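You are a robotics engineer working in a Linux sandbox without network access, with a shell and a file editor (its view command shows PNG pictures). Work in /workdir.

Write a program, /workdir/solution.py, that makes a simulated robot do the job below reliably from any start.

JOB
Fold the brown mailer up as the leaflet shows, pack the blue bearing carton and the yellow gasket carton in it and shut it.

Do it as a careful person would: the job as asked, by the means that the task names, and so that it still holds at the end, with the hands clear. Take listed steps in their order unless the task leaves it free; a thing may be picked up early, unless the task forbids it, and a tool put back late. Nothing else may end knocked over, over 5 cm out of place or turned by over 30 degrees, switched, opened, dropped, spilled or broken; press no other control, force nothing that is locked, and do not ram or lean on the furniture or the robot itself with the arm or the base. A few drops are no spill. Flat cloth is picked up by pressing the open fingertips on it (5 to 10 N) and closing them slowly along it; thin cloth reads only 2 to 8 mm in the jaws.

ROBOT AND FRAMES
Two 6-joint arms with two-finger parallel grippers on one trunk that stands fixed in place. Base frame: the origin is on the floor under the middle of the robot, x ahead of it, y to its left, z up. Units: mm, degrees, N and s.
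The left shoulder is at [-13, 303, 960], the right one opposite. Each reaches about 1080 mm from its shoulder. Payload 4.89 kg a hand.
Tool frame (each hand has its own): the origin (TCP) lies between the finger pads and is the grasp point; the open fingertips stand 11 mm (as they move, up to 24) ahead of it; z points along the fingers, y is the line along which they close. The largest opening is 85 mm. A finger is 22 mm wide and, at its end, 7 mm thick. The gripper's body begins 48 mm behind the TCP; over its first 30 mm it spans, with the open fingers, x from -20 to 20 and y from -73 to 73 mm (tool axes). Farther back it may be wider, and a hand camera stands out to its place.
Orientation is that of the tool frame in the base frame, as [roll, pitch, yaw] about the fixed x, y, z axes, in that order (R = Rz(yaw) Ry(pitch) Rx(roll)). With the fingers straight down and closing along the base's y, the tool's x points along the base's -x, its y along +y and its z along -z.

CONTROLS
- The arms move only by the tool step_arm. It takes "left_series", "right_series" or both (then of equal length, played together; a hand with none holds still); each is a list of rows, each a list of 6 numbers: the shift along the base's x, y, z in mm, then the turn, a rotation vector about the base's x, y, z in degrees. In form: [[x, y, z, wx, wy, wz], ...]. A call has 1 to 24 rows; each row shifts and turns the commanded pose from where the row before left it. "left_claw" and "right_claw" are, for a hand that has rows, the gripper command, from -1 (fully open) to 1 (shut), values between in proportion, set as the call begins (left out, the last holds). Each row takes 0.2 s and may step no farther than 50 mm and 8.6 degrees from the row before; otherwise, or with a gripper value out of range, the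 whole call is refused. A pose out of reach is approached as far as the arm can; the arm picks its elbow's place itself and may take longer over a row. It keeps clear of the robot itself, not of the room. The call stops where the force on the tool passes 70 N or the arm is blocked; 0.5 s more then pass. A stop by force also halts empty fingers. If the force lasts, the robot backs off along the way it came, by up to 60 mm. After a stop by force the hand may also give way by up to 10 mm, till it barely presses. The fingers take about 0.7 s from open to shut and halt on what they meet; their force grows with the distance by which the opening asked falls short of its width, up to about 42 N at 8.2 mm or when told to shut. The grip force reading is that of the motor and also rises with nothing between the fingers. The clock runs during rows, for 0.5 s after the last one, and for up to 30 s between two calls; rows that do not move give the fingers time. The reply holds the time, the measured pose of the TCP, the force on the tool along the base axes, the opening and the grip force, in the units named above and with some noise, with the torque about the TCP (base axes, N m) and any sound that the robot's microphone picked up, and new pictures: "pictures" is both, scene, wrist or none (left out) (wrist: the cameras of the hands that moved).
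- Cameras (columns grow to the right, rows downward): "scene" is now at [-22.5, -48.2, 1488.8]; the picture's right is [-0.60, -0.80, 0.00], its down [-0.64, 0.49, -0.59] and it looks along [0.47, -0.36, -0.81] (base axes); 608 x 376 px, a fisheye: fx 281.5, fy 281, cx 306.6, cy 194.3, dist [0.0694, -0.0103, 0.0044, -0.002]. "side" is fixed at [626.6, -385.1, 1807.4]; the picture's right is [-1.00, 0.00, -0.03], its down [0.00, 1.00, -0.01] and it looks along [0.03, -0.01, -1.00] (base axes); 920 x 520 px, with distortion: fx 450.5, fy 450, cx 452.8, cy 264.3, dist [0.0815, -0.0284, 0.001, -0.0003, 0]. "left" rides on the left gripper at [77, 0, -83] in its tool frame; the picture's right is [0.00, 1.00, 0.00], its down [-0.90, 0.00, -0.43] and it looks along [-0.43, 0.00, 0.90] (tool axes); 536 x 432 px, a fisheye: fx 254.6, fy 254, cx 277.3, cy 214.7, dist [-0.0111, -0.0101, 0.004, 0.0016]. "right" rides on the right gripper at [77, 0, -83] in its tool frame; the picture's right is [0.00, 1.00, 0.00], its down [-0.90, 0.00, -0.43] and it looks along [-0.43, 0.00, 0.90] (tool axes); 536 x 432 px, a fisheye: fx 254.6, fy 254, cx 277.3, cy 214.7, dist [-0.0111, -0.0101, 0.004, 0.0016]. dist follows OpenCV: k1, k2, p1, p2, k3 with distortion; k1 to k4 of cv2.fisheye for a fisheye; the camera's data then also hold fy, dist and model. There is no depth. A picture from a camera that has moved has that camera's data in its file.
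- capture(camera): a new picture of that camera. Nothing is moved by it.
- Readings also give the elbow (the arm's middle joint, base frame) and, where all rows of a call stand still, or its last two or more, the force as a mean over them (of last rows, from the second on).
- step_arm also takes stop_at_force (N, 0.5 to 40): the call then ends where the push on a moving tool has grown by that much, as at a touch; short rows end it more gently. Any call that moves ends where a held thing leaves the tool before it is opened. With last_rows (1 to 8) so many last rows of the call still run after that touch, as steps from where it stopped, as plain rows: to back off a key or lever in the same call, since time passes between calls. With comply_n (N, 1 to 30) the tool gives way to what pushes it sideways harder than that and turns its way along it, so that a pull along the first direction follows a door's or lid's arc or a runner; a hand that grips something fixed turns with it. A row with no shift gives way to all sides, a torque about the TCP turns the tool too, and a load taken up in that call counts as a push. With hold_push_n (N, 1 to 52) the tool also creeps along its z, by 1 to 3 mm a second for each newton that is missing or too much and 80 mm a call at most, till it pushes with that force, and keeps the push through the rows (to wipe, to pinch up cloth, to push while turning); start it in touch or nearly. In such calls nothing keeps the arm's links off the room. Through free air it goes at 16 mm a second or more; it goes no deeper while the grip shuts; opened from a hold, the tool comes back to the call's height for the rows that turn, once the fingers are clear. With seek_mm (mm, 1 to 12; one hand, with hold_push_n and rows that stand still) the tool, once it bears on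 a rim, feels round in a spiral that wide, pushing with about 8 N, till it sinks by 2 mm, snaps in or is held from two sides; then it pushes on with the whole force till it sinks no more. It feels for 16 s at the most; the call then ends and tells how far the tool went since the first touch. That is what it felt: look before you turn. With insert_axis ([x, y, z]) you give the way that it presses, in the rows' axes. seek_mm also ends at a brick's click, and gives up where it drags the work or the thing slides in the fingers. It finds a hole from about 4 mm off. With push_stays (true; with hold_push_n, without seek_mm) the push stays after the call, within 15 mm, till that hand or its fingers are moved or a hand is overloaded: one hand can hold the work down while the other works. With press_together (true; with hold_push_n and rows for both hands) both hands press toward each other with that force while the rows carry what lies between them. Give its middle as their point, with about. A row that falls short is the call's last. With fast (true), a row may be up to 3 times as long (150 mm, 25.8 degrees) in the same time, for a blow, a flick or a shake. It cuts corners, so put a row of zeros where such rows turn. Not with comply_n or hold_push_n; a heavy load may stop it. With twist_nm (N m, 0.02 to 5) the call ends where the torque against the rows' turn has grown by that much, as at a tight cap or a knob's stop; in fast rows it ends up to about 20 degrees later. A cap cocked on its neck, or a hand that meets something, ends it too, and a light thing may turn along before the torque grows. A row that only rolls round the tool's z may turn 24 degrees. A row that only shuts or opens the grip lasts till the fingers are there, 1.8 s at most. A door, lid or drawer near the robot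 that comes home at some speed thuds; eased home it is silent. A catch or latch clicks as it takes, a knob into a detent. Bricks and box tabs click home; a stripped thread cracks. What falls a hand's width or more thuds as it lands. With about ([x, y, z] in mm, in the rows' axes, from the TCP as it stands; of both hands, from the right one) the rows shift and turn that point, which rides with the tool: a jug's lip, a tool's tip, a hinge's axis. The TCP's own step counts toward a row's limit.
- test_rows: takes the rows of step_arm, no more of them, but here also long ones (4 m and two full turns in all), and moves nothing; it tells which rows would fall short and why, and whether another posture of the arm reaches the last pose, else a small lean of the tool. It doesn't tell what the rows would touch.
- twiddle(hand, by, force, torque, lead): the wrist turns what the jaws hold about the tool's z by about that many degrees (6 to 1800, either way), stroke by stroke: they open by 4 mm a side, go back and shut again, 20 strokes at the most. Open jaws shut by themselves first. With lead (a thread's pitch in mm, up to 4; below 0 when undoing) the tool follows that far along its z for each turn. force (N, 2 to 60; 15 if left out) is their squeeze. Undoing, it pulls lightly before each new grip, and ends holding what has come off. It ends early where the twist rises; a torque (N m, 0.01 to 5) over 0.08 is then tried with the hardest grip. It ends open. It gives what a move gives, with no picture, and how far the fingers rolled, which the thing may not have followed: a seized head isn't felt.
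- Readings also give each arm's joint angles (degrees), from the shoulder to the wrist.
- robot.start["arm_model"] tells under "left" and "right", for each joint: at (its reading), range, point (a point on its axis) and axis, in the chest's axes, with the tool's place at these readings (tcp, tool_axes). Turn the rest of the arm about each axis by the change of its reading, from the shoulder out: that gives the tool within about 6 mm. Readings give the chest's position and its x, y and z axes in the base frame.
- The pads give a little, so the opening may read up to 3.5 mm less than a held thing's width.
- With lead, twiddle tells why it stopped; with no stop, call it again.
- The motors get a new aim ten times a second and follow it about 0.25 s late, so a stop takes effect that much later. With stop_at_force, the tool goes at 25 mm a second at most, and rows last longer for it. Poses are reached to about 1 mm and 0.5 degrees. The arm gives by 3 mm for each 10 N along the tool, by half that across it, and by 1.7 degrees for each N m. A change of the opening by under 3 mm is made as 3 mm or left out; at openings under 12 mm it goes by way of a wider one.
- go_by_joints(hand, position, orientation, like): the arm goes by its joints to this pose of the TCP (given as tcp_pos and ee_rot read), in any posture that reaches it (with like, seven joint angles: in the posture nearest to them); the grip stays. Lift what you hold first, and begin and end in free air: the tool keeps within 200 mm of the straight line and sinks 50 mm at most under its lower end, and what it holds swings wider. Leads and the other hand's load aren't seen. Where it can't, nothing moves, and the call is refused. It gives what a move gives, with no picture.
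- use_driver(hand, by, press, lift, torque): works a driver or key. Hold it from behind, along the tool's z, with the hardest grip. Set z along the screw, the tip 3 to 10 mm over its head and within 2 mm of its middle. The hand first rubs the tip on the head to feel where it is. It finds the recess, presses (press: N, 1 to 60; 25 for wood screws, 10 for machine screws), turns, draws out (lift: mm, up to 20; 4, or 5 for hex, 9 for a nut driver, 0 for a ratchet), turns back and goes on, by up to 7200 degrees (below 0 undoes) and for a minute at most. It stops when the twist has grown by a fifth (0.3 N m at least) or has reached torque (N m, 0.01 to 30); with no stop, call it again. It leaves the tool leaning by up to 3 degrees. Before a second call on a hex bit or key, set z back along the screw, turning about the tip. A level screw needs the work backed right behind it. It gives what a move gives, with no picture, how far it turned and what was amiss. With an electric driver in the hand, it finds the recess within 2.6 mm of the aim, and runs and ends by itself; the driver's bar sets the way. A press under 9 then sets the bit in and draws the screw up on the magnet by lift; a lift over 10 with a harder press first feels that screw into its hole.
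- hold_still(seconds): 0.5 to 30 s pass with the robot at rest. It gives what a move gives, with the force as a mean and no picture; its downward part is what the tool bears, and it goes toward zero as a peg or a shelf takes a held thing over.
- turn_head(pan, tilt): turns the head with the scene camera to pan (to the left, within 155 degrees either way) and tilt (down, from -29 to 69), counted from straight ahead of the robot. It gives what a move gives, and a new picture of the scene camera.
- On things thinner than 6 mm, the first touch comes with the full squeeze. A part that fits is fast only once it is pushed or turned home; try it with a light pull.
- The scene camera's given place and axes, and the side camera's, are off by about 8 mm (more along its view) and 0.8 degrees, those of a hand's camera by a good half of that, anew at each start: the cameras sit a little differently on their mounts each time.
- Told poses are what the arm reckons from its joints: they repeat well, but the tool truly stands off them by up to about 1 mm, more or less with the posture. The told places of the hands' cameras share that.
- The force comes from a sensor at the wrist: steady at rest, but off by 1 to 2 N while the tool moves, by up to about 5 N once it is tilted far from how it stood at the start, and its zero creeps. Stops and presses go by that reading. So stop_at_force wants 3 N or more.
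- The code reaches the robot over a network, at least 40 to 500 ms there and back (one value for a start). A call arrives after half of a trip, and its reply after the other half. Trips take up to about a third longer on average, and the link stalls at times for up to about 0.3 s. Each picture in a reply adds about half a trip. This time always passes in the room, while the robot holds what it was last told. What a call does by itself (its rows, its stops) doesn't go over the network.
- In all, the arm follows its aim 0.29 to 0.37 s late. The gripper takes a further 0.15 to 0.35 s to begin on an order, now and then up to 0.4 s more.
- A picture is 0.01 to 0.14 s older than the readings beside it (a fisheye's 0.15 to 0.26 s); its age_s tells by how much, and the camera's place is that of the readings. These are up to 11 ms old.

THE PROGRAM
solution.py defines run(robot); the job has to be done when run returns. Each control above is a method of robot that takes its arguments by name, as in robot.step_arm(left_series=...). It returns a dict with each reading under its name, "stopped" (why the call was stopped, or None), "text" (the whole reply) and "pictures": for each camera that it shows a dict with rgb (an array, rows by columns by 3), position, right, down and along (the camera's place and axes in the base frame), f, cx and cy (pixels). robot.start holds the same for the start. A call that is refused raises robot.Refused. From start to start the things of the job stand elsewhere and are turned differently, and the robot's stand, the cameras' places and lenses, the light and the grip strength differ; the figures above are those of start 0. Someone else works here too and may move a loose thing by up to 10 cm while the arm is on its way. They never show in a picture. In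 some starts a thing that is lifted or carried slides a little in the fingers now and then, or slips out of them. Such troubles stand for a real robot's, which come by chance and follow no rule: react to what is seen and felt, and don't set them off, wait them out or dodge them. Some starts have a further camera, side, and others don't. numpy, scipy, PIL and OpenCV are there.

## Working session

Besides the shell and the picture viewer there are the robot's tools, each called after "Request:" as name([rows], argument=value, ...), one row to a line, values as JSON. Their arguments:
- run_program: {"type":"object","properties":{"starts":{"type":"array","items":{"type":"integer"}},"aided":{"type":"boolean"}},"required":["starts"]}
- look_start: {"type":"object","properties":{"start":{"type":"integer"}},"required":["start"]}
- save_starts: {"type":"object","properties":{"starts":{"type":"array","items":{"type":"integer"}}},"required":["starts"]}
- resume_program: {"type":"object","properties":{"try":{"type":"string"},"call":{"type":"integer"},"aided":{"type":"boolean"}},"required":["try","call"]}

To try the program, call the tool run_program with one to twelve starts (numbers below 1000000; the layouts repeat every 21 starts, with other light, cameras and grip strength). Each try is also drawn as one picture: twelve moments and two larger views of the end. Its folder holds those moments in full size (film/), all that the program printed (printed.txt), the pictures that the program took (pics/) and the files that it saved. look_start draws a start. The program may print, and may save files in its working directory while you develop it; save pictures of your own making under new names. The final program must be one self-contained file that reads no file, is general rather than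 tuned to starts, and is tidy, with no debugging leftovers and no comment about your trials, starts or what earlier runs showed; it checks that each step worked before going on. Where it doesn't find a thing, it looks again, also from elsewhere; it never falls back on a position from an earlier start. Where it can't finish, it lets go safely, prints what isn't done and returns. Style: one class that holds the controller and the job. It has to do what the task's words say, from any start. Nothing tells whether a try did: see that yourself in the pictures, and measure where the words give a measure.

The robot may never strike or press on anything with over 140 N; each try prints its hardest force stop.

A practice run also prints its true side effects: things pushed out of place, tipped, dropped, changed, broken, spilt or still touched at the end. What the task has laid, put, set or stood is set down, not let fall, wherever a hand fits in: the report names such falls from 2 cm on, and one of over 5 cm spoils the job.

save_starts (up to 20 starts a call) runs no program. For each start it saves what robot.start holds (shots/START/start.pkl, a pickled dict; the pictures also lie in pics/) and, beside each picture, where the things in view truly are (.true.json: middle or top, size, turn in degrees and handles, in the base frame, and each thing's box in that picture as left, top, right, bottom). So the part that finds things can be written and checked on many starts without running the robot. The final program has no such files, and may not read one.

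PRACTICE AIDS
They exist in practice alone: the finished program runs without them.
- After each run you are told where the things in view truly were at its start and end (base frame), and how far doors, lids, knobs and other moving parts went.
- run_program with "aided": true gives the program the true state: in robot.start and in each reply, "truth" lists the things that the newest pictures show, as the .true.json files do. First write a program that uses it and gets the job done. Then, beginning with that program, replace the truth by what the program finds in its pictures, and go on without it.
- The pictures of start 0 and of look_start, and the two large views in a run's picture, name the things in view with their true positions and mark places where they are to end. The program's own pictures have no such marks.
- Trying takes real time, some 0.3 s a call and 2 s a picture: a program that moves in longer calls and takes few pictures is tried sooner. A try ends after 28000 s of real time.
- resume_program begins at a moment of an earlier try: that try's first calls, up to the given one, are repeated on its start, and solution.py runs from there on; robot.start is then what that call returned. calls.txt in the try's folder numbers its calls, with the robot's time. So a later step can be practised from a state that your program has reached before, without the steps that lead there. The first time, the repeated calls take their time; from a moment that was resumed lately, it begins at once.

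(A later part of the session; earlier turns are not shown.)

```bash
cd /workdir; cat src/d_job.py
```

```text
    # ------------------------------------------------------ laying the things out

    def touch_table(self):
        """Feel the table's height with the left fingertips."""
        x, y = self.free_spot(LEFT, (self.edge + 150, 100), [(place, 80) for place in self.cartons.values()])
        self.move(LEFT, self.swing(LEFT, np.array([x, y, self.top + 120]), 180), 0)
        self.move(LEFT, [(np.array([x, y, self.top + 55]), downward(180))])
        for _ in range(3):
            self.move(LEFT, [], rest=12, hold_push_n=8)
            self.aim[LEFT] = self.commanded(LEFT)
            if self.reading["left_force"][2] > 5:
                self.top = self.origin[2] = self.measured(LEFT)[0][2] - 24
                return self.back_off(LEFT, 60)
        raise Unfinished("the table is not felt where it was seen")

    def middle(self):
        """The middle of the flat blank."""
        return self.origin + turned(Z, self.yaw) @ (0, 52, 0)

    def work_place(self, inward=70):
        """Where the mailer is folded: at the table's edge, so that a finger fits under what overhangs, and in reach of both arms."""
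        return np.array([self.edge + inward, min(-120, self.ends[1] - 345), self.top])

    def turning_place(self):
        """Where the flat blank's middle lies while it is turned round."""
        return self.work_place(np.clip(760 - self.edge, 70, 120)) - 50 * Y

    def swept(self):
        """The circles that the blank sweeps while it is turned and folded, widened for a carton's size."""
        return [(self.work_place()[:2], 340), (self.turning_place()[:2], 305)]

    def free_spot(self, hand, near, circles):
        """The place on the table nearest to `near` that a hand reaches upright, off the mailer and these circles."""
        cells = MAP.reshape(-1, 2)
        x, y = cells.T
        good = (x > self.edge + 130) & (x < self.edge + 350) & (y > self.ends[0] + 60) & (y < self.ends[1] - 45)
        good &= np.linalg.norm(cells - ARM_BASES[hand][:2], axis=1) < 890
        cost = np.linalg.norm(cells - near, axis=1)
        for place, radius in [(self.middle()[:2], 285), *circles]:
            cost += 20 * np.maximum(radius + 12 - np.linalg.norm(cells - place, axis=1), 0)
        return cells[good][cost[good].argmin()]

    def in_the_way(self, place):
        """Whether the blank would hit a carton at that place on its way to the table's edge or while it is worked on."""
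        outline = self.rims["mailer"][::4, 1:4] @ turned(Z, self.yaw).T + self.origin
        way = outline + np.linspace(0.1, 1, 10)[:, None, None] * (self.turning_place() - self.middle())
        return (np.linalg.norm(way[..., :2] - place, axis=-1).min() < 60
                or any(np.linalg.norm(place - middle) < radius for middle, radius in self.swept()))

    def drag(self, goal, turn):
        """Press on the blank with open fingertips and take its middle toward `goal`, turning it, as far as one press can.

        Tells whether a press was within reach.
        """
        start, ways = self.middle(), []
        # The fingers give and creep on the board, so they have to lead it.
        shift = 1.08 * (goal - start) + 9 * unit(goal - start + 1e-6 * X)
        turn = np.clip(turn, -130, 130)
        roll = 1.2 * turn + np.clip(turn, -4, 4)
        points = [(126, 0), (-126, 0)] + [(0, 0), (0, 88), (0, 174)] * int(abs(turn) < 3)     # only a small panel turns with them
        for (x, y), facing in itertools.product(points, (1, -1)):
            point = np.array([x, y, 2 * SKIN + reach(85) + 6])
            way, bearing = [], self.unwound(RIGHT, start, self.yaw + 90 - 90 * facing)
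            for k in np.linspace(0, 1, 21):
                place = wanted = start + k * shift + turned(Z, self.yaw + k * turn) @ (point - 52 * Y)
                axes = downward(bearing + k * roll)
                while way and self.stretch(RIGHT, (place, axes)) > 900:
                    place = place - X
                twist = abs(bearing + k * roll - self.homeward(RIGHT, place))
                if self.stretch(RIGHT, (place, axes)) > 903 or place[0] < self.edge + 50 or twist > 150:
                    break
                way.append((place, axes))
            ways.append((len(way) - 3 * (x == 0) - (wanted - place)[0] / 12 - twist / 1000, way, point, bearing))
        _, way, point, bearing = max(ways, key=lambda option: option[0])
        if len(way) < 4:
            return False
        self.move(RIGHT, self.swing(RIGHT, way[0][0] + 55 * Z, bearing), 85)
        self.move(RIGHT, way[:1])
        self.move(RIGHT, [], rest=5, hold_push_n=20)
        self.move(RIGHT, way[:0:-2][::-1], mm=12, deg=5.5, rest=1, hold_push_n=20)
        self.aim[RIGHT] = self.commanded(RIGHT)
        self.back_off(RIGHT, 70)
        self.yaw += turn * (len(way) - 1) / 20
        self.origin = way[-1][0] - turned(Z, self.yaw) @ point - 9 * unit(shift)
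        return True

    def lay_out(self):
        """Clear the cartons out of the way and slide the blank to the work place, its front wall over the table's edge."""
        moves = dict.fromkeys(SIZES, 0)
        for _ in range(16):
            hindering = [thing for thing in SIZES if moves[thing] < 3 and (thing not in self.cartons or self.in_the_way(self.cartons[thing]))]
            turn = wrap(-90 - self.yaw)
            overhang = self.edge - (self.origin + turned(Z, self.yaw) @ (-48, -94, 0))[0]     # where the fingertips will be
            if hindering:
                moves[hindering[0]] += 1
                self.set_aside(hindering[0])
            elif abs(turn) > 10 or not 13 < overhang < 40 or abs(self.origin[1] - self.work_place()[1]) > 40:
                self.park(LEFT)
                roomy, goal = self.turning_place(), self.work_place(66) + 52 * X
                cramped = abs(turn) > 45 and np.linalg.norm(self.middle() - roomy) > 50
                if cramped or not self.drag(roomy if abs(turn) > 130 else goal, turn):
                    self.drag(roomy if abs(turn) > 45 else goal, 0)
                self.notice_cartons(self.locate(RIGHT, distance=400, lean=15, ahead=52))
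            elif not self.calibrated:
                self.park(RIGHT)
                self.calibrate()
            else:
                return
        raise Unfinished("the blank could not be brought to the table's edge")

    # ------------------------------------------------------------------ folding

    def carry_mailer(self, inward, yaw):
        """Slide and turn the mailer by the right hand's pinch, to a yaw between -90 and 140."""
        for _ in range(3):
            goal, turn = self.work_place(inward), yaw - wrap(self.yaw - 25) - 25
            start, axes = self.aim[RIGHT]
            count = int(max(abs(turn) / 8, np.linalg.norm(goal - self.origin) / 20)) + 2
            way = []
            for k in np.arange(1, count + 1) / count:
                spin = turned(Z, k * turn)
                middle = self.origin + k * (goal - self.origin)
                way.append((middle + spin @ (start - self.origin) + 1.5 * (k < 1) * Z, spin @ axes))
            if not self.move(RIGHT, way, deg=8.3, laden=True) and self.reading["right_opening"] > 1:
                self.origin, self.yaw = goal, yaw
                return
            self.let_go(RIGHT, 44)
            loose = [] if "right inner" in self.fold else ["front"]
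            self.fold.update(dict.fromkeys(loose, 52))
            self.retake_front(self.pinch, 200, loose)
            self.upright_front()
        raise Unfinished("the mailer could not be turned")

    def front_pinch(self, angle):
        """The pose that pinches the front wall while it stands at that angle, leaning to the mailer's left."""
        up = np.array([0, -cos(angle), sin(angle)])
        side, x, lean = self.pinch
        return self.tips((side * x, -HALF_Y, SKIN) + 38 * up, tool(-side * sin(lean) * X - cos(lean) * up, side * X), 3)

    def bend_front(self, end):
        """Turn the pinched front wall about its crease."""
        turn = end - self.fold["front"]
        crease = self.origin + turned(Z, self.yaw) @ (0, -HALF_Y, SKIN)
        place, axes = self.aim[RIGHT]
        spins = [turned(turned(Z, self.yaw) @ -X, angle) for angle in np.linspace(0, turn, int(abs(turn) // 8) + 2)[1:]]
        self.move(RIGHT, [(crease + spin @ (place - crease), spin @ axes) for spin in spins])
        self.fold["front"] = end

    def upright_front(self):
        """Stand the pinched front wall upright, its crease on the table."""
        self.bend_front(91)
        self.move(RIGHT, [], rest=8, hold_push_n=6)
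        self.aim[RIGHT] = self.measured(RIGHT)
        self.move(RIGHT, [self.backed(self.aim[RIGHT], 1.8)])

    def take_front(self, pinch, height):
        """Pinch the front wall with the right hand, coming from that height. Tells whether the jaws hold it."""
        self.pinch, self.fold["front"] = pinch, max(self.fold.get("front", 0), 14)
        pose = self.front_pinch(self.fold["front"])
        clear = self.backed(pose, 48)
        self.move(RIGHT, self.swing(RIGHT, clear[0] + height * Z, self.yaw + 90 - 90 * pinch[0]), 44)
        self.move(RIGHT, [(clear[0] + height / 2 * Z, clear[1]), clear])
        if not self.move(RIGHT, [pose], mm=20) and 1 < self.grip(RIGHT, 0) < 6:
            return True
        self.let_go(RIGHT, 44)
        return False

    def retake_front(self, pinch, bearing, loose):
        """Look at the mailer from that bearing and pinch its front wall."""
        for _ in range(3):
            self.locate(RIGHT, bearing, loose, lean=25)
            if self.take_front(pinch, 60 if self.fold["front"] > 80 else 90):
                return
        raise Unfinished("the front wall could not be pinched")

    def raise_front(self):
        """Pinch the front wall where it overhangs the table, fold it up and turn the back wall out over the edge."""
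        for _ in range(3):
            self.lay_out()
            if self.take_front(OVER_LEFT, 170):
                break
            self.fold["front"] = 0
            self.locate(RIGHT, distance=400, ahead=52)
        else:
            raise Unfinished("the front wall could not be pinched")
        self.bend_front(100)
        self.bend_front(90)
        self.carry_mailer(78, 54)
        self.bend_front(47)
        self.let_go(RIGHT)

    def press_down(self, hand, pose, opening, force):
        """Set the fingertips on the board at `pose` and leave them pressing."""
        self.move(hand, [self.backed(pose, 90), self.backed(pose, 5)], opening)
        self.move(hand, [], rest=7, hold_push_n=force, push_stays=True)
        self.aim[hand] = self.commanded(hand)

    def back_sweep(self, angle, radius, pitch):
        """The pose in which the left fingertips bear on the outside of the back wall."""
        point = (-35, HALF_Y + radius * cos(angle), SKIN + radius * sin(angle))
        return self.touching(point, (0, sin(angle), -cos(angle)), tool((0, -cos(pitch), -sin(pitch)), Y - Z))

    def reach_under_back(self):
        """Take the left fingertips round the lid and under the back wall."""
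        under = self.shifted(self.back_sweep(0, 55, 22), (0, 0, -140))
        beside = self.shifted(under, (-168, -12, 0))
        self.move(LEFT, self.swing(LEFT, self.shifted(under, (40, 70, 400))[0], self.yaw + 90), 0)
        self.move(LEFT, [self.shifted(under, (-30, 20, 270)), (beside[0] + 230 * Z, beside[1]), beside, under])

    def raise_back(self):
        """Crease the back wall while the right hand presses the base down, then fold it over till it stays upright."""
        self.move(RIGHT, [self.shifted(self.aim[RIGHT], (0, 30, 45))])
        self.locate(RIGHT, 250, ["front"], 350)
        press = self.tips((0, -27, 2 * SKIN + 3), tool((0, sin(16), -cos(16)), -Y), 85)
        self.move(RIGHT, self.swing(RIGHT, press[0] + 120 * Z, self.yaw - 90), 85)
        self.press_down(RIGHT, press, 85, 25)
        self.reach_under_back()
        self.move(LEFT, [self.back_sweep(*step) for step in BACK_SWEEP[:8]], mm=20)
        self.move(LEFT, [self.back_sweep(*step) for step in BACK_SWEEP[7:1:-1]], mm=20)
        self.back_off(RIGHT, 118)
        self.fold["back"] = 52
        self.retake_front(OVER_LEFT, 250, ["front", "back", "lid"])
        for attempt in range(3):
            if attempt:
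                self.park(LEFT)
                self.carry_mailer(78, 54)
                self.reach_under_back()
                self.move(LEFT, [self.back_sweep(*step) for step in BACK_SWEEP[:3]], mm=20)
            self.overfold_back()
            self.carry_mailer(100, 140)
            self.look_from_side(1, ["back", "right back ear"])
            if self.fold["back"] > 85:
                return
        raise Unfinished("the back wall does not stay upright")

    def overfold_back(self):
        """A crease keeps six tenths of its fold, once it has been held for a while."""
        self.bend_front(34)
        for steps in (BACK_SWEEP[3:8], BACK_SWEEP[8:]):
            self.move(LEFT, [self.back_sweep(*step) for step in steps], mm=20, rest=1)
        for angle in (155, 162, 168, 174):
            self.move(LEFT, [self.back_sweep(angle, 55 - (angle - 155) * 0.3, 74)], mm=6, rest=1)
        self.robot.hold_still(seconds=25)
        self.move(LEFT, [self.back_sweep(a, 50, min(a / 2 - 5, 70)) for a in range(160, 69, -10)], mm=10)
        self.move(LEFT, [self.shifted(self.back_sweep(60, 50, 28), (20, 70, 20))])
        self.park(LEFT)
        self.upright_front()
        self.fold.update({"back": 90, "lid": -9, "left back ear": -44, "right back ear": -44})

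    def look_from_side(self, side, loose):
        return self.locate(LEFT, self.yaw + 90 - 90 * side, ["lid", "tuck", *loose], 400, 42)

    def ear_sweep(self, side, end, angle, gap=0):
        """The pose in which the left fingertips bear on the outside of an ear; end is -1 for the front."""
        outward = np.interp(angle, [90, 170], [48, 15])
        endward = np.interp(angle, [-40, 0, 60, 90, 130, 170], [20, 10, 0, -5, -16, -20] if end > 0 else [20, 10, 0, 0, 0, -18])
        radius = np.interp(angle, [40, 90, 130, 165], [40, 30, 30, 40])
        axes = tool((-side * np.tan(np.radians(outward)), -end * np.tan(np.radians(endward)), -1), -Y)
        along = np.array([side * cos(angle), -end * sin(angle), 0])
        normal = np.array([side * sin(angle), end * cos(angle), 0])
        return self.touching((side * EAR_X, end * HALF_Y, 18) + radius * along + gap * normal, normal, axes)

    def fold_ear(self, side, end, start):
        behind = self.shifted(self.ear_sweep(side, end, start), (0, 16 * end, 0))
        self.move(LEFT, [self.shifted(behind, (side * 65, -25 * end, 70)), self.shifted(behind, (side * 30, 8 * end, 30)), behind], 0)
        # The back wall would give way to an ear pressed flat on it, so that ear is folded less and held longer.
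        deepest, seconds = (164, 12) if end > 0 else (172, 0.5)
        self.move(LEFT, [self.ear_sweep(side, end, a) for a in [*np.arange(start, deepest - 4, 12), deepest]], mm=12)
< truncated lines 269-340 >
...  self.roll_side(side)
        self.lock_side(side)
        self.park(LEFT)

    def fold_sides(self):
        self.fold_side(1)
        self.carry_mailer(100, -45)
        self.let_go(RIGHT)
        self.retake_front(OVER_RIGHT, 190, ["lid", "tuck"])
        self.look_from_side(-1, ["left back ear"])
        self.fold_side(-1)
        self.carry_mailer(90, -90)
        self.let_go(RIGHT)

    def let_go(self, hand, opening=30):
        self.grip(hand, opening)
        self.move(hand, [self.backed(self.aim[hand], 48)], mm=20)

    # ------------------------------------------------------------------ packing

    def hand_for(self, thing):
        return LEFT if (self.cartons[thing][1] > -220 if thing in self.cartons else thing == "blue") else RIGHT

    def grasp(self, hand, thing, known):
        """The pose, width and lean for taking a carton: across its short way and upright, as far as the arm reaches."""
        options = []
        for quarter, lean in itertools.product(range(4), range(0, 36, 3)):
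            bearing, width = known["yaw"] + 90 * quarter, SIZES[thing][1 - quarter % 2]
            axes = downward(bearing, lean)
            place = np.array([known["x"], known["y"], self.top + 4.5 + 11 * sin(lean)]) - reach(width) * axes[:, 2]
            roll = abs(wrap(bearing - self.homeward(hand, place)))
            if self.stretch(hand, (place + 60 * Z, axes)) < 905 and roll < 140:
                options.append((lean + 100 * (width > 60) + roll / 60, (place, axes), width, lean))
        if not options:
            raise Unfinished(f"the {thing} carton is out of reach")
        return min(options, key=lambda option: option[0])[1:]

    def pick(self, hand, thing, known):
        """Take a carton from the table. Gives the pose in which it was gripped, and its pose."""
        for _ in range(4):
            (place, axes), width, lean = self.grasp(hand, thing, known)
            self.move(hand, self.swing(hand, place + 55 * Z, bearing_of(axes), lean), 85, rest=2)
            seen = self.fit_carton(self.picture(hand), thing, (known["x"], known["y"]), self.top)
            if not seen or np.hypot(seen["x"] - known["x"], seen["y"] - known["y"]) > 20:
                known = self.find_carton(hand, thing)
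                continue
            known = {**seen, "yaw": known["yaw"] + wrap(seen["yaw"] - known["yaw"], 90)}
            low, width, _ = self.grasp(hand, thing, known)
            if np.trace(low[1].T @ axes) < 2.9:
                continue
            self.move(hand, [(low[0] + 35 * Z, low[1])])
            if not self.move(hand, [low], mm=5, stop_at_force=6):
                self.grip(hand, min(width + 8, 85))
                if abs(self.grip(hand, width - 2.7) - width) < 1.8:
                    self.held = hand, width
                    self.carry([(low[0] + 12 * Z, low[1])])
                    return low, known
            self.grip(hand, 85)
            self.move(hand, [(low[0] + 60 * Z, low[1])])
            known = self.find_carton(hand, thing)
        raise Unfinished(f"the {thing} carton could not be taken")

    def carry(self, way, mm=30, **options):
        """Move the hand that holds a carton, and make sure that it still does."""
        hand, width = self.held
        stopped = self.move(hand, way, mm=mm, laden=True, **options)
        if self.reading[hand + "_opening"] < width - 1.9 or "left the tool" in str(stopped):
            self.held = None
            self.grip(hand, width + 6)
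            self.rise(hand, self.top + 130)
            raise Slipped("a carton slipped out of the fingers")
        return stopped

    def set_down(self, depth):
        """Lower the held carton till it stands, by that much at most, and open the jaws a little."""
        hand, width = self.held
        place, axes = self.aim[hand]
        self.move(hand, [(place - depth * Z, axes)], mm=2, laden=True, stop_at_force=3)
        self.grip(hand, min(width + 6, 85))
        self.held = None

    def set_aside(self, thing):
        """Move a carton to a free place that its hand reaches upright, unless it lies at such a place."""
        hand = self.hand_for(thing)
        self.park(RIGHT if hand == LEFT else LEFT)
        known = self.find_carton(hand, thing)
        _, width, lean = self.grasp(hand, thing, known)
        if not (self.in_the_way(self.cartons[thing]) or lean or width > 60):
            return
        with contextlib.suppress(Slipped):
            (place, axes), known = self.pick(hand, thing, known)
            start = np.array([known["x"], known["y"], 0])
            goal = self.free_spot(hand, start[:2], self.swept() + [(other, 90) for name, other in self.cartons.items() if name != thing])
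            turn = wrap(self.homeward(hand, goal) - bearing_of(axes))
            turn *= self.held[1] < 60
            self.carry([(start + k * (np.r_[goal, 0] - start) + turned(Z, k * turn) @ (place - start) + 12 * Z, turned(Z, k * turn) @ axes)
                        for k in (0.25, 0.5, 0.75, 1)])
            self.set_down(15)
            self.cartons[thing] = goal
            self.grip(hand, 85)
            self.rise(hand, self.top + 100)

    def stow(self, thing, x):
        """Set the held carton down on the mailer's floor. It travels low over the table till it is beside the mailer."""
        hand, width = self.held
        side = -1 if hand == LEFT else 1
        beside = self.tips((side * 200, -12, 15), tool(-Z, -Y), width)
        self.carry(self.swing(hand, beside[0], self.yaw - 90))
        self.carry([self.shifted(beside, (0, 0, 75)), self.tips((x, -12, 90), tool(-Z, -Y), width)], rest=2)
        view = self.picture(hand)
        slid = self.slid(view, thing)
        if not self.recognise(view):
            self.locate(hand, self.yaw - 90, distance=300, lean=20, ahead=0)
        low = self.tips((x, np.clip(3 + slid, -25, 12), 2 * SKIN + 4.5), tool(-Z, -Y), width)
        self.carry([self.backed(low, 80), self.backed(low, 25)], 20)
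        self.set_down(28)
        self.move(hand, [self.backed(low, 75), self.shifted(low, (0, -12, 100))], mm=25)

    def inspect(self, hand, thing):
        """The x and y of a carton's corners in the mailer's frame, or None if it isn't seen in there."""
        view = self.locate(hand, self.yaw - 90, ["lid", "tuck"], 290, 14, 0)
        place = self.spot(view, thing)
        if place is None or np.linalg.norm(place - self.origin[:2]) > 90:
            return None
        known = self.fit_carton(view, thing, place, self.top + 2 * SKIN)
        if known is None:
            return None
        corners = np.c_[SOLIDS[thing]["base"][0], np.zeros(4)] @ turned(Z, known["yaw"]).T + (known["x"], known["y"], 0)
        return ((corners - self.origin) @ turned(Z, self.yaw))[:, :2]

    def pack(self, thing, x):
        """Put a carton in the mailer; gives its corners there."""
        for _ in range(4):
            hand = self.hand_for(thing)
            self.park(RIGHT if hand == LEFT else LEFT)
            known = self.find_carton(hand, thing)
            _, width, lean = self.grasp(hand, thing, known)
            if lean or width > 60:
                self.set_aside(thing)
                continue
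            with contextlib.suppress(Slipped):
                self.pick(hand, thing, known)
                self.stow(thing, x)
            corners = self.inspect(hand, thing)
            if corners is not None:
                return corners
        raise Unfinished(f"the {thing} carton could not be put in")

    def pack_both(self):
        """The jaws fit in only near the middle, so the first carton is pushed aside for the second."""
        self.locate(RIGHT, self.yaw - 90, ["lid", "tuck"], 300, 20, 0)
        corners = self.pack("blue", 17)
        hand = self.hand_for("blue")
        for _ in range(3):
            if corners is None or corners[:, 0].max() > 64:
                break
            self.nudge(hand, 1, corners[:, 0].min(), corners[:, 0].min() + 67 - corners[:, 0].max())
            corners = self.inspect(hand, "blue")
        if corners is None or corners[:, 0].min() < 8:
            raise Unfinished("the blue carton leaves no room for the yellow one")
        self.pack("yellow", -21)

    def nudge(self, hand, side, start, end):
        """Push a carton along the mailer's floor toward that side, its near face from x = start to end."""
        def behind(x, height):
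            return self.tips((x - side * 7.5, 3, height), tool(-Z, -Y))

        self.move(hand, [self.shifted(behind(start - side * 7, 110), (0, -12, 0)), behind(start - side * 7, 85)], 0, rest=2)
        self.move(hand, [behind(start - side * 7, 8)], mm=25)
        self.move(hand, [behind(end, 8)], mm=6, rest=1)
        self.move(hand, [behind(end - side * 5, 12), behind(end - side * 5, 100)])

    # ------------------------------------------------------------------ shutting

    def wing_sweep(self, side, angle, opening=55):
        axes = tool((-side * cos(33), -sin(33), 0), Y)
        radius = np.interp(angle, [0, 90, 125], [43, 42, 40])
        return self.on_lid_flap((side * WING_X, LID_Y + 62, 0), side * X, angle, radius, axes, opening)

    def wing_squeeze(self, side, opening, gap):
        axes = tool((-side * cos(33), -sin(33), 0), Y)
        return self.tips((side * 50, LID_Y + 62, opening / 2 - gap), axes, opening, "lid")

    def flatten_wing(self, hand, side, shut):
        """Roll a wing over and squeeze it onto the lid, so that it will spring back to a right angle only."""
        behind = self.wing_sweep(side, -20)
        clear = self.backed(behind, 40)
        self.move(hand, self.swing(hand, self.shifted(clear, (side * 45, -75, 20))[0], self.yaw + 90 + 90 * side), 55)
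        self.move(hand, [self.shifted(clear, (side * 20, -10, 0)), clear, behind])
        for angles in ((0, 15, 30, 45), (60, 75, 90), (105, 115, 125)):
            self.move(hand, [self.wing_sweep(side, a) for a in angles], mm=10, rest=1)
        for opening, gap in ((36, 4), (20, 1), (shut, 0)):
            self.move(hand, [self.wing_squeeze(side, opening, gap)], opening, mm=4, rest=1)
        self.fold[SIDES[side] + " wing"] = 175

    def tilt_lid(self, end):
        way = []
        for self.fold["lid"] in np.linspace(self.fold["lid"], end, 5)[1:]:
            way.append(self.wing_squeeze(-1, 4, 0))
        self.move(LEFT, way, rest=1)

    def free_wing(self, hand, side):
        self.move(hand, [self.wing_squeeze(side, 72, 7)], 72, mm=8, rest=2)
        self.back_off(hand, 70)
        self.fold[SIDES[side] + " wing"] = 92

    def tuck_sweep(self, angle, radius=33, opening=50):
        lean = np.interp(angle, [0, 45, TUCK], [8, 10, TUCK_LEAN]) if opening == 0 else TUCK_LEAN
        axes = tool((0, -cos(lean), sin(lean)), X)
        return self.on_lid_flap((10, TUCK_Y, 0), Y, angle, radius, axes, opening)

    def roll_tuck(self):
        """Fold the tuck flap over, ending with the jaws across the corner that it makes with the lid."""
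        behind = self.tuck_sweep(-30, 50, 0)
        self.move(RIGHT, [self.shifted(self.aim[RIGHT], (10, 0, 90))])
        self.move(RIGHT, self.swing(RIGHT, behind[0] + 35 * Z, self.yaw), 0)
        self.move(RIGHT, [behind])
        for steps in (((-15, 45), (0, 45), (15, 45), (30, 45), (45, 44)), ((60, 42), (75, 40), (90, 40), (100, 40))):
            self.move(RIGHT, [self.tuck_sweep(*step, 0) for step in steps], mm=10, rest=1)
        self.move(RIGHT, [self.tuck_sweep(a, 42, 0) for a in (80, 60, 40)], mm=12)
        self.move(RIGHT, [self.tuck_sweep(35, 44)], 50, mm=8, rest=2)
        for steps in (((50, 42), (65, 40), (80, 38)), ((92, 36), (102, 34), (TUCK, 33))):
            self.move(RIGHT, [self.tuck_sweep(*step) for step in steps], mm=10, rest=1)
        self.move(RIGHT, [self.tuck_sweep(TUCK, 33, 32 / cos(TUCK_LEAN))], 32 / cos(TUCK_LEAN), mm=2, rest=2)
        self.fold["tuck"] = TUCK

    def lower_lid(self, end):
        way = []
        for self.fold["lid"] in np.linspace(self.fold["lid"], end, int((end - self.fold["lid"]) / 4) + 2)[1:]:
            way.append(self.tuck_sweep(TUCK, 33, 32 / cos(TUCK_LEAN)))
        self.move(RIGHT, way, rest=1)

    def press_lid(self):
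        """Turn the hand upright about the fingertip that lies on the lid, which frees the tuck flap, and press the lid home."""
        opening, way = 32 / cos(TUCK_LEAN), []
        start = self.fold["lid"]
        for self.fold["lid"], lean in [*zip(np.linspace(start, 73, 7), np.linspace(start - TUCK_LEAN, 0, 7)), (78, 0), (84, 0), (90, 0)]:
            slant = self.fold["lid"] - lean
            tip = np.array([10, LID_Y + 83, 0]) + opening / 2 * np.array([0, sin(slant), cos(slant)])
            way.append(self.tips(tip, tool((0, -cos(slant), sin(slant)), X), opening, "lid"))
        self.move(RIGHT, way[1:7], rest=1)
        self.move(RIGHT, [*way[7:], self.backed(way[-1], -4)], mm=3, rest=3)
        self.back_off(RIGHT, 70, mm=10)
        self.fold["tuck"] = 90

    def shut(self):
        self.park(LEFT)
        self.retake_front(OVER_RIGHT, 190, ["lid", "tuck", "left wing", "right wing"])
        self.flatten_wing(LEFT, -1, 4)
        self.tilt_lid(8)
        self.let_go(RIGHT)
        self.flatten_wing(RIGHT, 1, 12)
        self.free_wing(RIGHT, 1)
        self.tilt_lid(24)
        self.roll_tuck()
        self.free_wing(LEFT, -1)
        self.park(LEFT)
        self.lower_lid(68)
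        self.press_lid()
        view = self.locate(RIGHT, self.yaw - 50, ["lid"], 260, 45, 0)
        if self.fold["lid"] < 86 or self.rather(view, {"lid": 50, "tuck": 55}):
            raise Unfinished("the lid does not stay shut")
        self.park(RIGHT)

    # ------------------------------------------------------------------ the job

    def give_up(self):
        """Set down what is held, let go of the mailer and take both hands away."""
        with contextlib.suppress(Unfinished, self.robot.Refused):
            if self.held:
                self.set_down(self.aim[self.held[0]][0][2] - self.top)
        for hand in self.aim:
            with contextlib.suppress(Unfinished, self.robot.Refused):
                if self.top and self.aim[hand][0][2] < self.top + 200:
                    self.let_go(hand, np.clip(self.reading[hand + "_opening"] + 20, 44, 85))
                    self.park(hand)

    def work(self):
        steps = [(self.survey, "finding the things"), (self.touch_table, "feeling the table"),
                 (self.raise_front, "folding the front wall"), (self.raise_back, "folding the back wall"),
                 (self.fold_sides, "folding the side walls"), (self.pack_both, "packing the cartons"), (self.shut, "shutting the lid")]
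        while steps:
            try:
                steps[0][0]()
            except (Unfinished, self.robot.Refused) as error:
                self.give_up()
                return print(f"Stopped: {error}. Not done: {', '.join(name for _, name in steps)}.")
            del steps[0]
        print("The mailer is folded, packed and shut.")
```

```bash
cd /workdir; sed -n 262,345p src/d_job.py; cat src/dev.py; cat tmp/e.py; cat tmp/v3.py; cat tools/shot.py tools/vis.py tools/sum.py
```

```text
    def fold_ear(self, side, end, start):
        behind = self.shifted(self.ear_sweep(side, end, start), (0, 16 * end, 0))
        self.move(LEFT, [self.shifted(behind, (side * 65, -25 * end, 70)), self.shifted(behind, (side * 30, 8 * end, 30)), behind], 0)
        # The back wall would give way to an ear pressed flat on it, so that ear is folded less and held longer.
        deepest, seconds = (164, 12) if end > 0 else (172, 0.5)
        self.move(LEFT, [self.ear_sweep(side, end, a) for a in [*np.arange(start, deepest - 4, 12), deepest]], mm=12)
        self.robot.hold_still(seconds=seconds)
        self.move(LEFT, [self.ear_sweep(side, end, a) for a in (160, 145, 130, 115, 100, 88, 75)], mm=12)
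        self.move(LEFT, [self.shifted(self.aim[LEFT], (side * 50, 0, 70))])

    def straddle(self, side, corner, pitch, opening):
        """The pose with the jaws across a side wall and the inner pad's end at `corner` (outward, up)."""
        outward, up = np.asarray(corner) + opening / 2 * np.array([sin(pitch), -cos(pitch)])
        return self.tips((side * outward, 0, up), tool((-side * cos(pitch), 0, -sin(pitch)), -Y), opening)

    def side_sweep(self, side, angle, radius, pitch):
        """The pose in which the upper finger bears on the inner wall, which has turned by `angle` in all."""
        crease = np.array([HALF_X - RIM * (angle > 180), SKIN + SIDE * (angle >= 90)])
        point = crease + radius * np.array([cos(angle), sin(angle)]) + SKIN * np.array([sin(angle), -cos(angle)])
        by_its_back = np.clip((100 + pitch - angle) / 20, 0, 1)
        return self.straddle(side, point + 7 * by_its_back * np.array([sin(pitch), -cos(pitch)]), pitch, 55)

    def roll_side(self, side):
        under = self.side_sweep(side, -9, 117, 28)
        self.move(LEFT, [self.shifted(under, (side * 30, 0, 130)), self.shifted(under, (side * 30, 0, 0)), under], 55)
        for steps in ([(5, 117, 28), (20, 117, 28), (32, 115, 28), (45, 112, 28)],
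                      [(58, 108, 30), (70, 105, 32), (80, 105, 33), (90, 42, 35)],
                      [(105, 42, 40), (120, 42, 45)], [(135, 42, 52), (150, 42, 58)],
                      [(165, 44, 64), (180, 46, 70)], [(190, 42, 76), (200, 44, 82), (212, 50, 90)]):
            self.move(LEFT, [self.side_sweep(side, *step) for step in steps], mm=12, rest=1)
        for opening, height, pitch in ((43, 32, 90), (31, 20, 92), (23, 12, 95)):
            lean = 37 * sin(pitch - 90)
            self.move(LEFT, [self.straddle(side, (HALF_X + 2 - opening + lean, height), pitch, opening)], opening, mm=4)

    def seat_tabs(self, side):
        """Squeeze the double wall shut, lean the hand over it and press its top down with the palm."""
        def leaning(lean, y, height):
            return self.tips((side * EAR_X, y, height), tool((0, sin(lean), -cos(lean)), -Y), 10)

        self.move(LEFT, [self.straddle(side, (HALF_X - 9, 12), 95, 14)], 14, mm=2, rest=2)
        self.move(LEFT, [self.straddle(side, (HALF_X - 7, 12), 93, 11)], 0, mm=2, rest=4)
        self.grip(LEFT, 14)
        self.move(LEFT, [leaning(0, 0, 16), leaning(20, 14, 24), leaning(42, 28, 30)], mm=8, deg=5)
        self.grip(LEFT, 10)
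        self.move(LEFT, [leaning(42, 28, 10)], mm=2, rest=3)
        self.grip(LEFT, 14)
        self.move(LEFT, [leaning(42, 28, 30), leaning(20, 14, 24), leaning(0, 0, 16)], mm=12)

    def lock_side(self, side):
        self.clicks = 0
        for _ in range(3):
            self.seat_tabs(side)
            if self.clicks:
                break
        self.grip(LEFT, 45)
        self.back_off(LEFT, 85)
        if not self.clicks:
            raise Unfinished("the tabs of a side wall did not click home")
        self.fold.update({f"{SIDES[side]} {name}": 90 for name in ("outer", "top", "inner")}, back=90)

    def fold_side(self, side):
        """Fold both ears of a side in, roll the side wall over them and lock its tabs in the base."""
        ready = self.tips((side * 210, 0, 240), tool(-Z, -Y))[0]
        ears = {end: f"{SIDES[side]} {name} ear" for end, name in ((1, "back"), (-1, "front"))}
        flat = {ear: self.fold.get(ear, 0) for ear in ears.values()}
        for _ in range(3):
            self.move(LEFT, self.swing(LEFT, ready, self.yaw - 90), 0)
            for end, ear in ears.items():
                self.fold_ear(side, end, flat[ear] - 3 * (end > 0))
                self.fold[ear] = 90
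            view = self.look_from_side(side, ["back"])
            ears = {end: ear for end, ear in ears.items() if self.rather(view, {ear: flat[ear]})}
            if not ears:
                break
        else:
            raise Unfinished("an ear does not stay folded in")
        self.move(LEFT, self.swing(LEFT, ready, self.yaw - 90))
        self.roll_side(side)
        self.lock_side(side)
        self.park(LEFT)

    def fold_sides(self):
        self.fold_side(1)

np.set_printoptions(precision=1, suppress=True, linewidth=200)
import os, sys
NAMES = {'blue': 'blue bearing carton', 'yellow': 'yellow gasket carton', 'mailer': 'brown mailer'}
def short(n): return ''.join(w[0] for w in n.split())
def truename(c): return 'brown mailer ' + {'front': 'front wall', 'back': 'back wall', 'tuck': 'tuck flap'}.get(c, c.replace('wing', 'lid wing').replace('outer', 'outer wall').replace('inner', 'inner wall').replace('top', 'wall top'))
class Counted:
    def __init__(s, r): s.r = r; s.n = 0; s.start = r.start; s.Refused = r.Refused
    def __getattr__(s, k):
        f = getattr(s.r, k)
        def g(*a, **kw): s.n += 1; return f(*a, **kw)
        return g
KEEP = 'aim top edge ends cartons held pinch origin yaw fold mounts calibrated green light reading'.split()
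class Dev(MailerPacker):
    """logs; with aided runs, compares with the truth"""
    notes = (); shots = 0
    def __init__(s, robot):
        super().__init__(Counted(robot)); s.T = {}; s.fresh = set(); s.pushing = False
        for n in s.notes: s.wrapped(n)
    def wrapped(s, n):
        f = getattr(s, n)
        def g(*a, **k):
            r = f(*a, **k); s.note(n + str(a or '').replace(' ', '')); return r
        setattr(s, n, g)
    def take(s, o):
        t = o.get('truth') or []
        if isinstance(t, dict): t = t.get('things', t)
        for k in t: s.T[k['name']] = k
        s.fresh = {k['name'] for k in t}
    def picture(s, hand):
        o = s.robot.capture(camera=hand); s.take(o); s.shots += 1
        return s.classify({**o['pictures'][hand], 'hand': hand})
    def say(s, *a):
        with open('log.txt', 'a') as f: print('c%d' % s.robot.n, *a, file=f)
    def who(s):
        f = sys._getframe(2); n = []
        while f: n.append(f.f_code.co_name); f = f.f_back
        return [k for k in n if k not in ('move', 'locate', 'recognise', 'g', 'grip', 'back_off', 'look', 'rise', 'carry', 'check_aim')][0]
    def off(s, thing, k):
        m = s.T.get(NAMES[thing])
        if not m or NAMES[thing] not in s.fresh: return '(%.0f %.0f %.0f)' % (k['x'], k['y'], k['yaw'])
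        return '(%.0f %.0f %.0f) err %.1f %.1f %.1f' % (*m['centre'][:2], m['yaw'], k['x'] - m['centre'][0], k['y'] - m['centre'][1], wrap(k['yaw'] - m['yaw'], {'mailer': 360, 'blue': 90, 'yellow': 180}[thing]))
    def fit(s, views, thing, known, spread, *a):
        r = super().fit(views, thing, known, spread, *a); s.last = r; s.shares = getattr(s, 'shares', []) + ['%.2f' % r[1]]; return r
    def recognise(s, view, loose=()):
        b = s.believed(); s.shares = []; r = super().recognise(view, loose); k = s.believed()
        s.say('#%d' % s.shots, s.who(), view['hand'][0], *s.shares, s.off('mailer', k), 'moved %.1f %.1f %.1f' % (k['x'] - b['x'], k['y'] - b['y'], k['yaw'] - b['yaw']),
              *['%s=%.0f/%.0f' % (short(c), k.get(c, 0), s.T.get(truename(c), {}).get('now', -99) if truename(c) in s.fresh else -99) for c in loose])
        return r
    def fit_carton(s, view, thing, *a):
        s.shares = []; r = super().fit_carton(view, thing, *a); s.say('#%d' % s.shots, s.who(), thing, *s.shares, r and s.off(thing, r)); return r
    def rather(s, view, angles):
        s.shares = []; r = super().rather(view, angles); s.say('  rather', *map(short, angles), *s.shares, r); return r
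    def slid(s, *a): r = super().slid(*a); s.say('  slid', r); return r
    def give_up(s):
        import traceback; s.say('GIVING UP', *[l.split(', in ')[-1] for l in traceback.format_exc().splitlines() if 'File' in l], traceback.format_exc()[-120:]); s.note('stuck'); super().give_up()
    def survey(s): super().survey(); s.say('survey top %.1f edge %.0f' % (s.top, s.edge), s.ends, s.off('mailer', s.believed()), s.cartons)
    def touch_table(s): super().touch_table(); s.say('touched %.1f' % s.top)
    def calibrate(s): s.shares = []; super().calibrate(); s.say('calibrated', *s.shares, np.array(list(s.mounts.values())), 'edge %.1f' % s.edge, s.off('mailer', s.believed()))
    def check_aim(s, hand):
        p, R = s.commanded(hand); q, Q = s.aim[hand]
        a = np.degrees(Rotation.from_matrix(R @ Q.T).magnitude()); d = np.linalg.norm(p - q)
        if (d > 4.5 or a > 3.5) and not s.pushing: s.say('  OFF', s.who(), hand[0], p - q, round(a, 1), np.array(s.reading[hand + '_force']))
        super().check_aim(hand)
    def move(s, hand, way, opening=None, **kw):
        s.pushing = 'hold_push_n' in kw
        r = super().move(hand, way, opening, **kw)
        if r and 'as much as was asked' not in r: s.say('  STOP', s.who(), hand, r[:70])
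        for k, v in s.reading.items():
            if not k.startswith(('left_', 'right_', 'clock', 'chest', 'head', 'stopped', 'truth', 'text', 'pictures', 'hardest press', 'stops so far')) and 'joints allow' not in k: s.say('  KEY', s.who(), k[:60], str(v)[:70])
        return r
    def note(s, tag, cam='scene'):
        s.take(s.robot.capture(camera=cam)); m = s.T.get('brown mailer', {}); Q = turned(Z, s.yaw or 0)
        F = lambda h: ' '.join('%.0f' % v for v in Q.T @ np.array(s.reading[h + '_force']))
        ang = ' '.join('%s=%.0f' % (short(k[13:]), t['now']) for k, t in sorted(s.T.items()) if abs(t.get('now', 0)) > 1.5 and k in s.fresh and abs(t['now'] - 90) > .9)
        s.say(tag, *(['%.0f' % v for v in m['centre']] + ['y%.0f' % m['yaw'], 'T%d' % m['tilt']] if 'brown mailer' in s.fresh else ['-']), ang, '|L', F(LEFT), '%.1f' % s.reading['left_opening'], '|R', F(RIGHT), '%.1f' % s.reading['right_opening'])
        s.dump(tag)
    def dump(s, tag):
        import pickle
        d = {k: getattr(s, k) for k in KEEP}; d['reading'] = {k: v for k, v in s.reading.items() if k.startswith(('left_', 'right_', 'clock'))}
        with open('states.pkl', 'ab') as f: pickle.dump((s.robot.n, tag, d), f)
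    def restore(s, n, text):
        import pickle, base64
        s.__dict__.update(pickle.loads(base64.b64decode(text))); s.robot.n = n; return s
    def go(s, *steps):
        try:
            for n in steps or ['work']: getattr(s, n)()
        except Exception as e:
            import traceback; s.say('FAILED', traceback.format_exc()[-500:]); print('FAILED', repr(e))
        s.note('end')
def run(robot):
    Dev.notes=('raise_front','raise_back','fold_ear','roll_side','lock_side','fold_sides','pack_both','roll_tuck','lower_lid','press_lid')
    Dev(robot).go()
from vis import *; from shot import *
ims=[]
for run,n in(('050_start0',26),('051_start7',28),('051_start7',27),('051_start8',25)):
    x=primed(packer(),run); v=load(x,shot(run,n)); T='blue' if n==25 else 'yellow'; p=x.spot(v,T); u=S.project(v,x.mounts,np.array([*p,750.])).astype(int)
    a=draw(x,v,'yellow',None,1,True); b=v['rgb'][...,::-1]; c=lambda im:cv2.resize(im[max(0,u[1]-90):u[1]+90,max(0,u[0]-90):u[0]+90],(300,300))
    ims.append(np.vstack([c(a),c(b)]))
    L=np.log(cv2.GaussianBlur(v['rgb'].astype(np.float32),(0,0),.7)+4); w=L[u[1]-25:u[1]+25,u[0]-25:u[0]+25].reshape(-1,3); t=np.c_[w[:,0]-w[:,1],w[:,2]-w[:,1]]-x.green[v['hand']]; t=t[t[:,1]<-.25]
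cv2.imwrite('tmp/v.png',np.hstack(ims))
import glob
def shot(run,n):
    F=sorted(f for f in glob.glob(f'/workdir/runs/{run}/pics/*.png') if ('left' in f or 'right' in f) and '/000' not in f)
    return F[n-1]
def primed(x,run):
    import pickle,vis
    f=open(f'/workdir/runs/{run}/states.pkl','rb'); S=[]
    while 1:
        try: S.append(pickle.load(f))
        except EOFError: break
    x.__dict__.update(S[-1][2]); return x
"""helpers to try the vision on saved pictures"""
import sys; sys.path[:0]=['/workdir/tools','/workdir']
import numpy as np, cv2, json, glob, pickle, time, solution as S
np.set_printoptions(precision=1,suppress=True,linewidth=200)
class R0:
    start={h+k:v for h in('left','right') for k,v in(('_ee_rot',[0,0,0]),('_tcp_pos',[0,0,0]))}
def packer(): return S.MailerPacker(R0())
def truth(*files):
    T={}
    for f in files:
        for t in json.load(open(f))['things']: T[t['name']]=t
    return T
def load(x,png):
    c=json.load(open(png[:-4]+'.json')); c={k:np.array(v) if isinstance(v,list) else v for k,v in c.items()}
    c['rgb']=cv2.imread(png)[...,::-1].copy(); c['hand']='left' if 'left' in png else 'right'; return x.classify(c)
def draw(x,v,thing,known,k=2,masks=False):
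    im=v['rgb'][...,::-1].copy()
    if masks:
        im=(im*.5).astype(np.uint8)
        for n,c in(('table',(0,110,0)),('mailer',(0,60,120)),('blue',(120,0,0)),('yellow',(0,120,120))): im[v[n]]+=np.array(c,np.uint8)
        im[~v['open']]=0
    im=cv2.resize(im,None,fx=k,fy=k,interpolation=cv2.INTER_CUBIC)
    if known:
        known={**x.mounts,**known}
        for (o,h),a,t in zip(S.SOLIDS[thing].values(),*S.placed(thing,known)):
            o=np.array(o,float); o=np.concatenate([o[i]+(o[(i+1)%len(o)]-o[i])*np.linspace(0,1,6)[:,None] for i in range(len(o))])
            u=S.project(v,known,np.c_[o,np.full(len(o),h)]@a.T+t); cv2.polylines(im,[np.round(((u+.5)*k-.5)*16).astype(np.int32)],True,(255,0,255),1,cv2.LINE_AA,4)
        r,p,n,_=x.edges(v,thing,known,3)
        for q in p: cv2.circle(im,tuple(np.round(((q+.5)*k-.5)*16).astype(int)),16,(0,255,255),-1,cv2.LINE_AA,4)
    return im
"""sum.py RUN: the unusual lines of each try's log"""
import sys,glob,re,os
for d in sorted(glob.glob(f'/workdir/runs/{sys.argv[1]}_start*'),key=lambda d:int(d.split('start')[-1])):
    L=open(d+'/log.txt').read().splitlines(); out=[]; info=[]
    for l in L:
        w=l.split(); l=l.replace('np.float64','')
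        if 'KEY seat_tabs heard' in l or 'OFF seat' in l or 'OFF drag' in l or 'OFF raise_back r' in l: continue
        if re.search('STOP|KEY|OFF|GIVING|FAILED|stuck|True|None',l): out.append(l[:170]); continue
        if w[1]=='slid' and abs(float(w[2]))>5: out.append(l)
        if w[1]=='calibrated': info.append('edge '+l.split('edge ')[1].split()[0])
        m=re.search(r'err (\S+) (\S+) (\S+)',l); mv=re.search(r'moved (\S+) (\S+) (\S+)',l)
        if w[1][0]=='#':
            sh=[float(v) for v in w[4:7] if re.fullmatch(r'\d\.\d\d',v)]
            big=m and 'edge' in ' '.join(info) and max(abs(float(m[1])),abs(float(m[2])),3*abs(float(m[3])))>3.5 and w[2]!='find_carton'
            far=mv and w[2]!='lay_out' and max(abs(float(mv[1])),abs(float(mv[2])),3*abs(float(mv[3])))>12
            if big or far or (sh and max(sh)<(.8 if w[3] in 'lr' else .65)): out.append(l[:170])
        g=lambda k:(re.search(r' %s=(\S+)'%k,l) or [0,'90'])[1]
        if w[1].startswith('fold_ear(1,1'): info.append('bw%s e%s'%(g('bw'),g('rbe')))
        if w[1].startswith('fold_ear(-1,1'): info.append('e%s'%g('lbe'))
        if w[1].startswith('roll_side'): info.append('roll%s/%s'%((g('rwt'),g('riw')) if '(1' in w[1] else (g('lwt'),g('liw'))))
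        if w[1].startswith('lower_lid'): info.append('tops%s/%s lid%s tf%s w%s'%(g('rwt'),g('lwt'),g('l'),g('tf'),g('rlw')))
        if w[1]=='press_lid': info.append('end l%s tf%s'%(g('l'),g('tf')))
    n=lambda k:sum(k in l for l in L)
    print('==',d.split('start')[-1],*info,'drags',n(' lay_out '),'picks',n(' pick '),'seats',n('OFF seat'),open(d+'/printed.txt').read().strip()[-70:].replace('The mailer is folded, packed and shut.','OK'))
    for l in out[:int(os.environ.get('N',8))]: print('   ',l)
```

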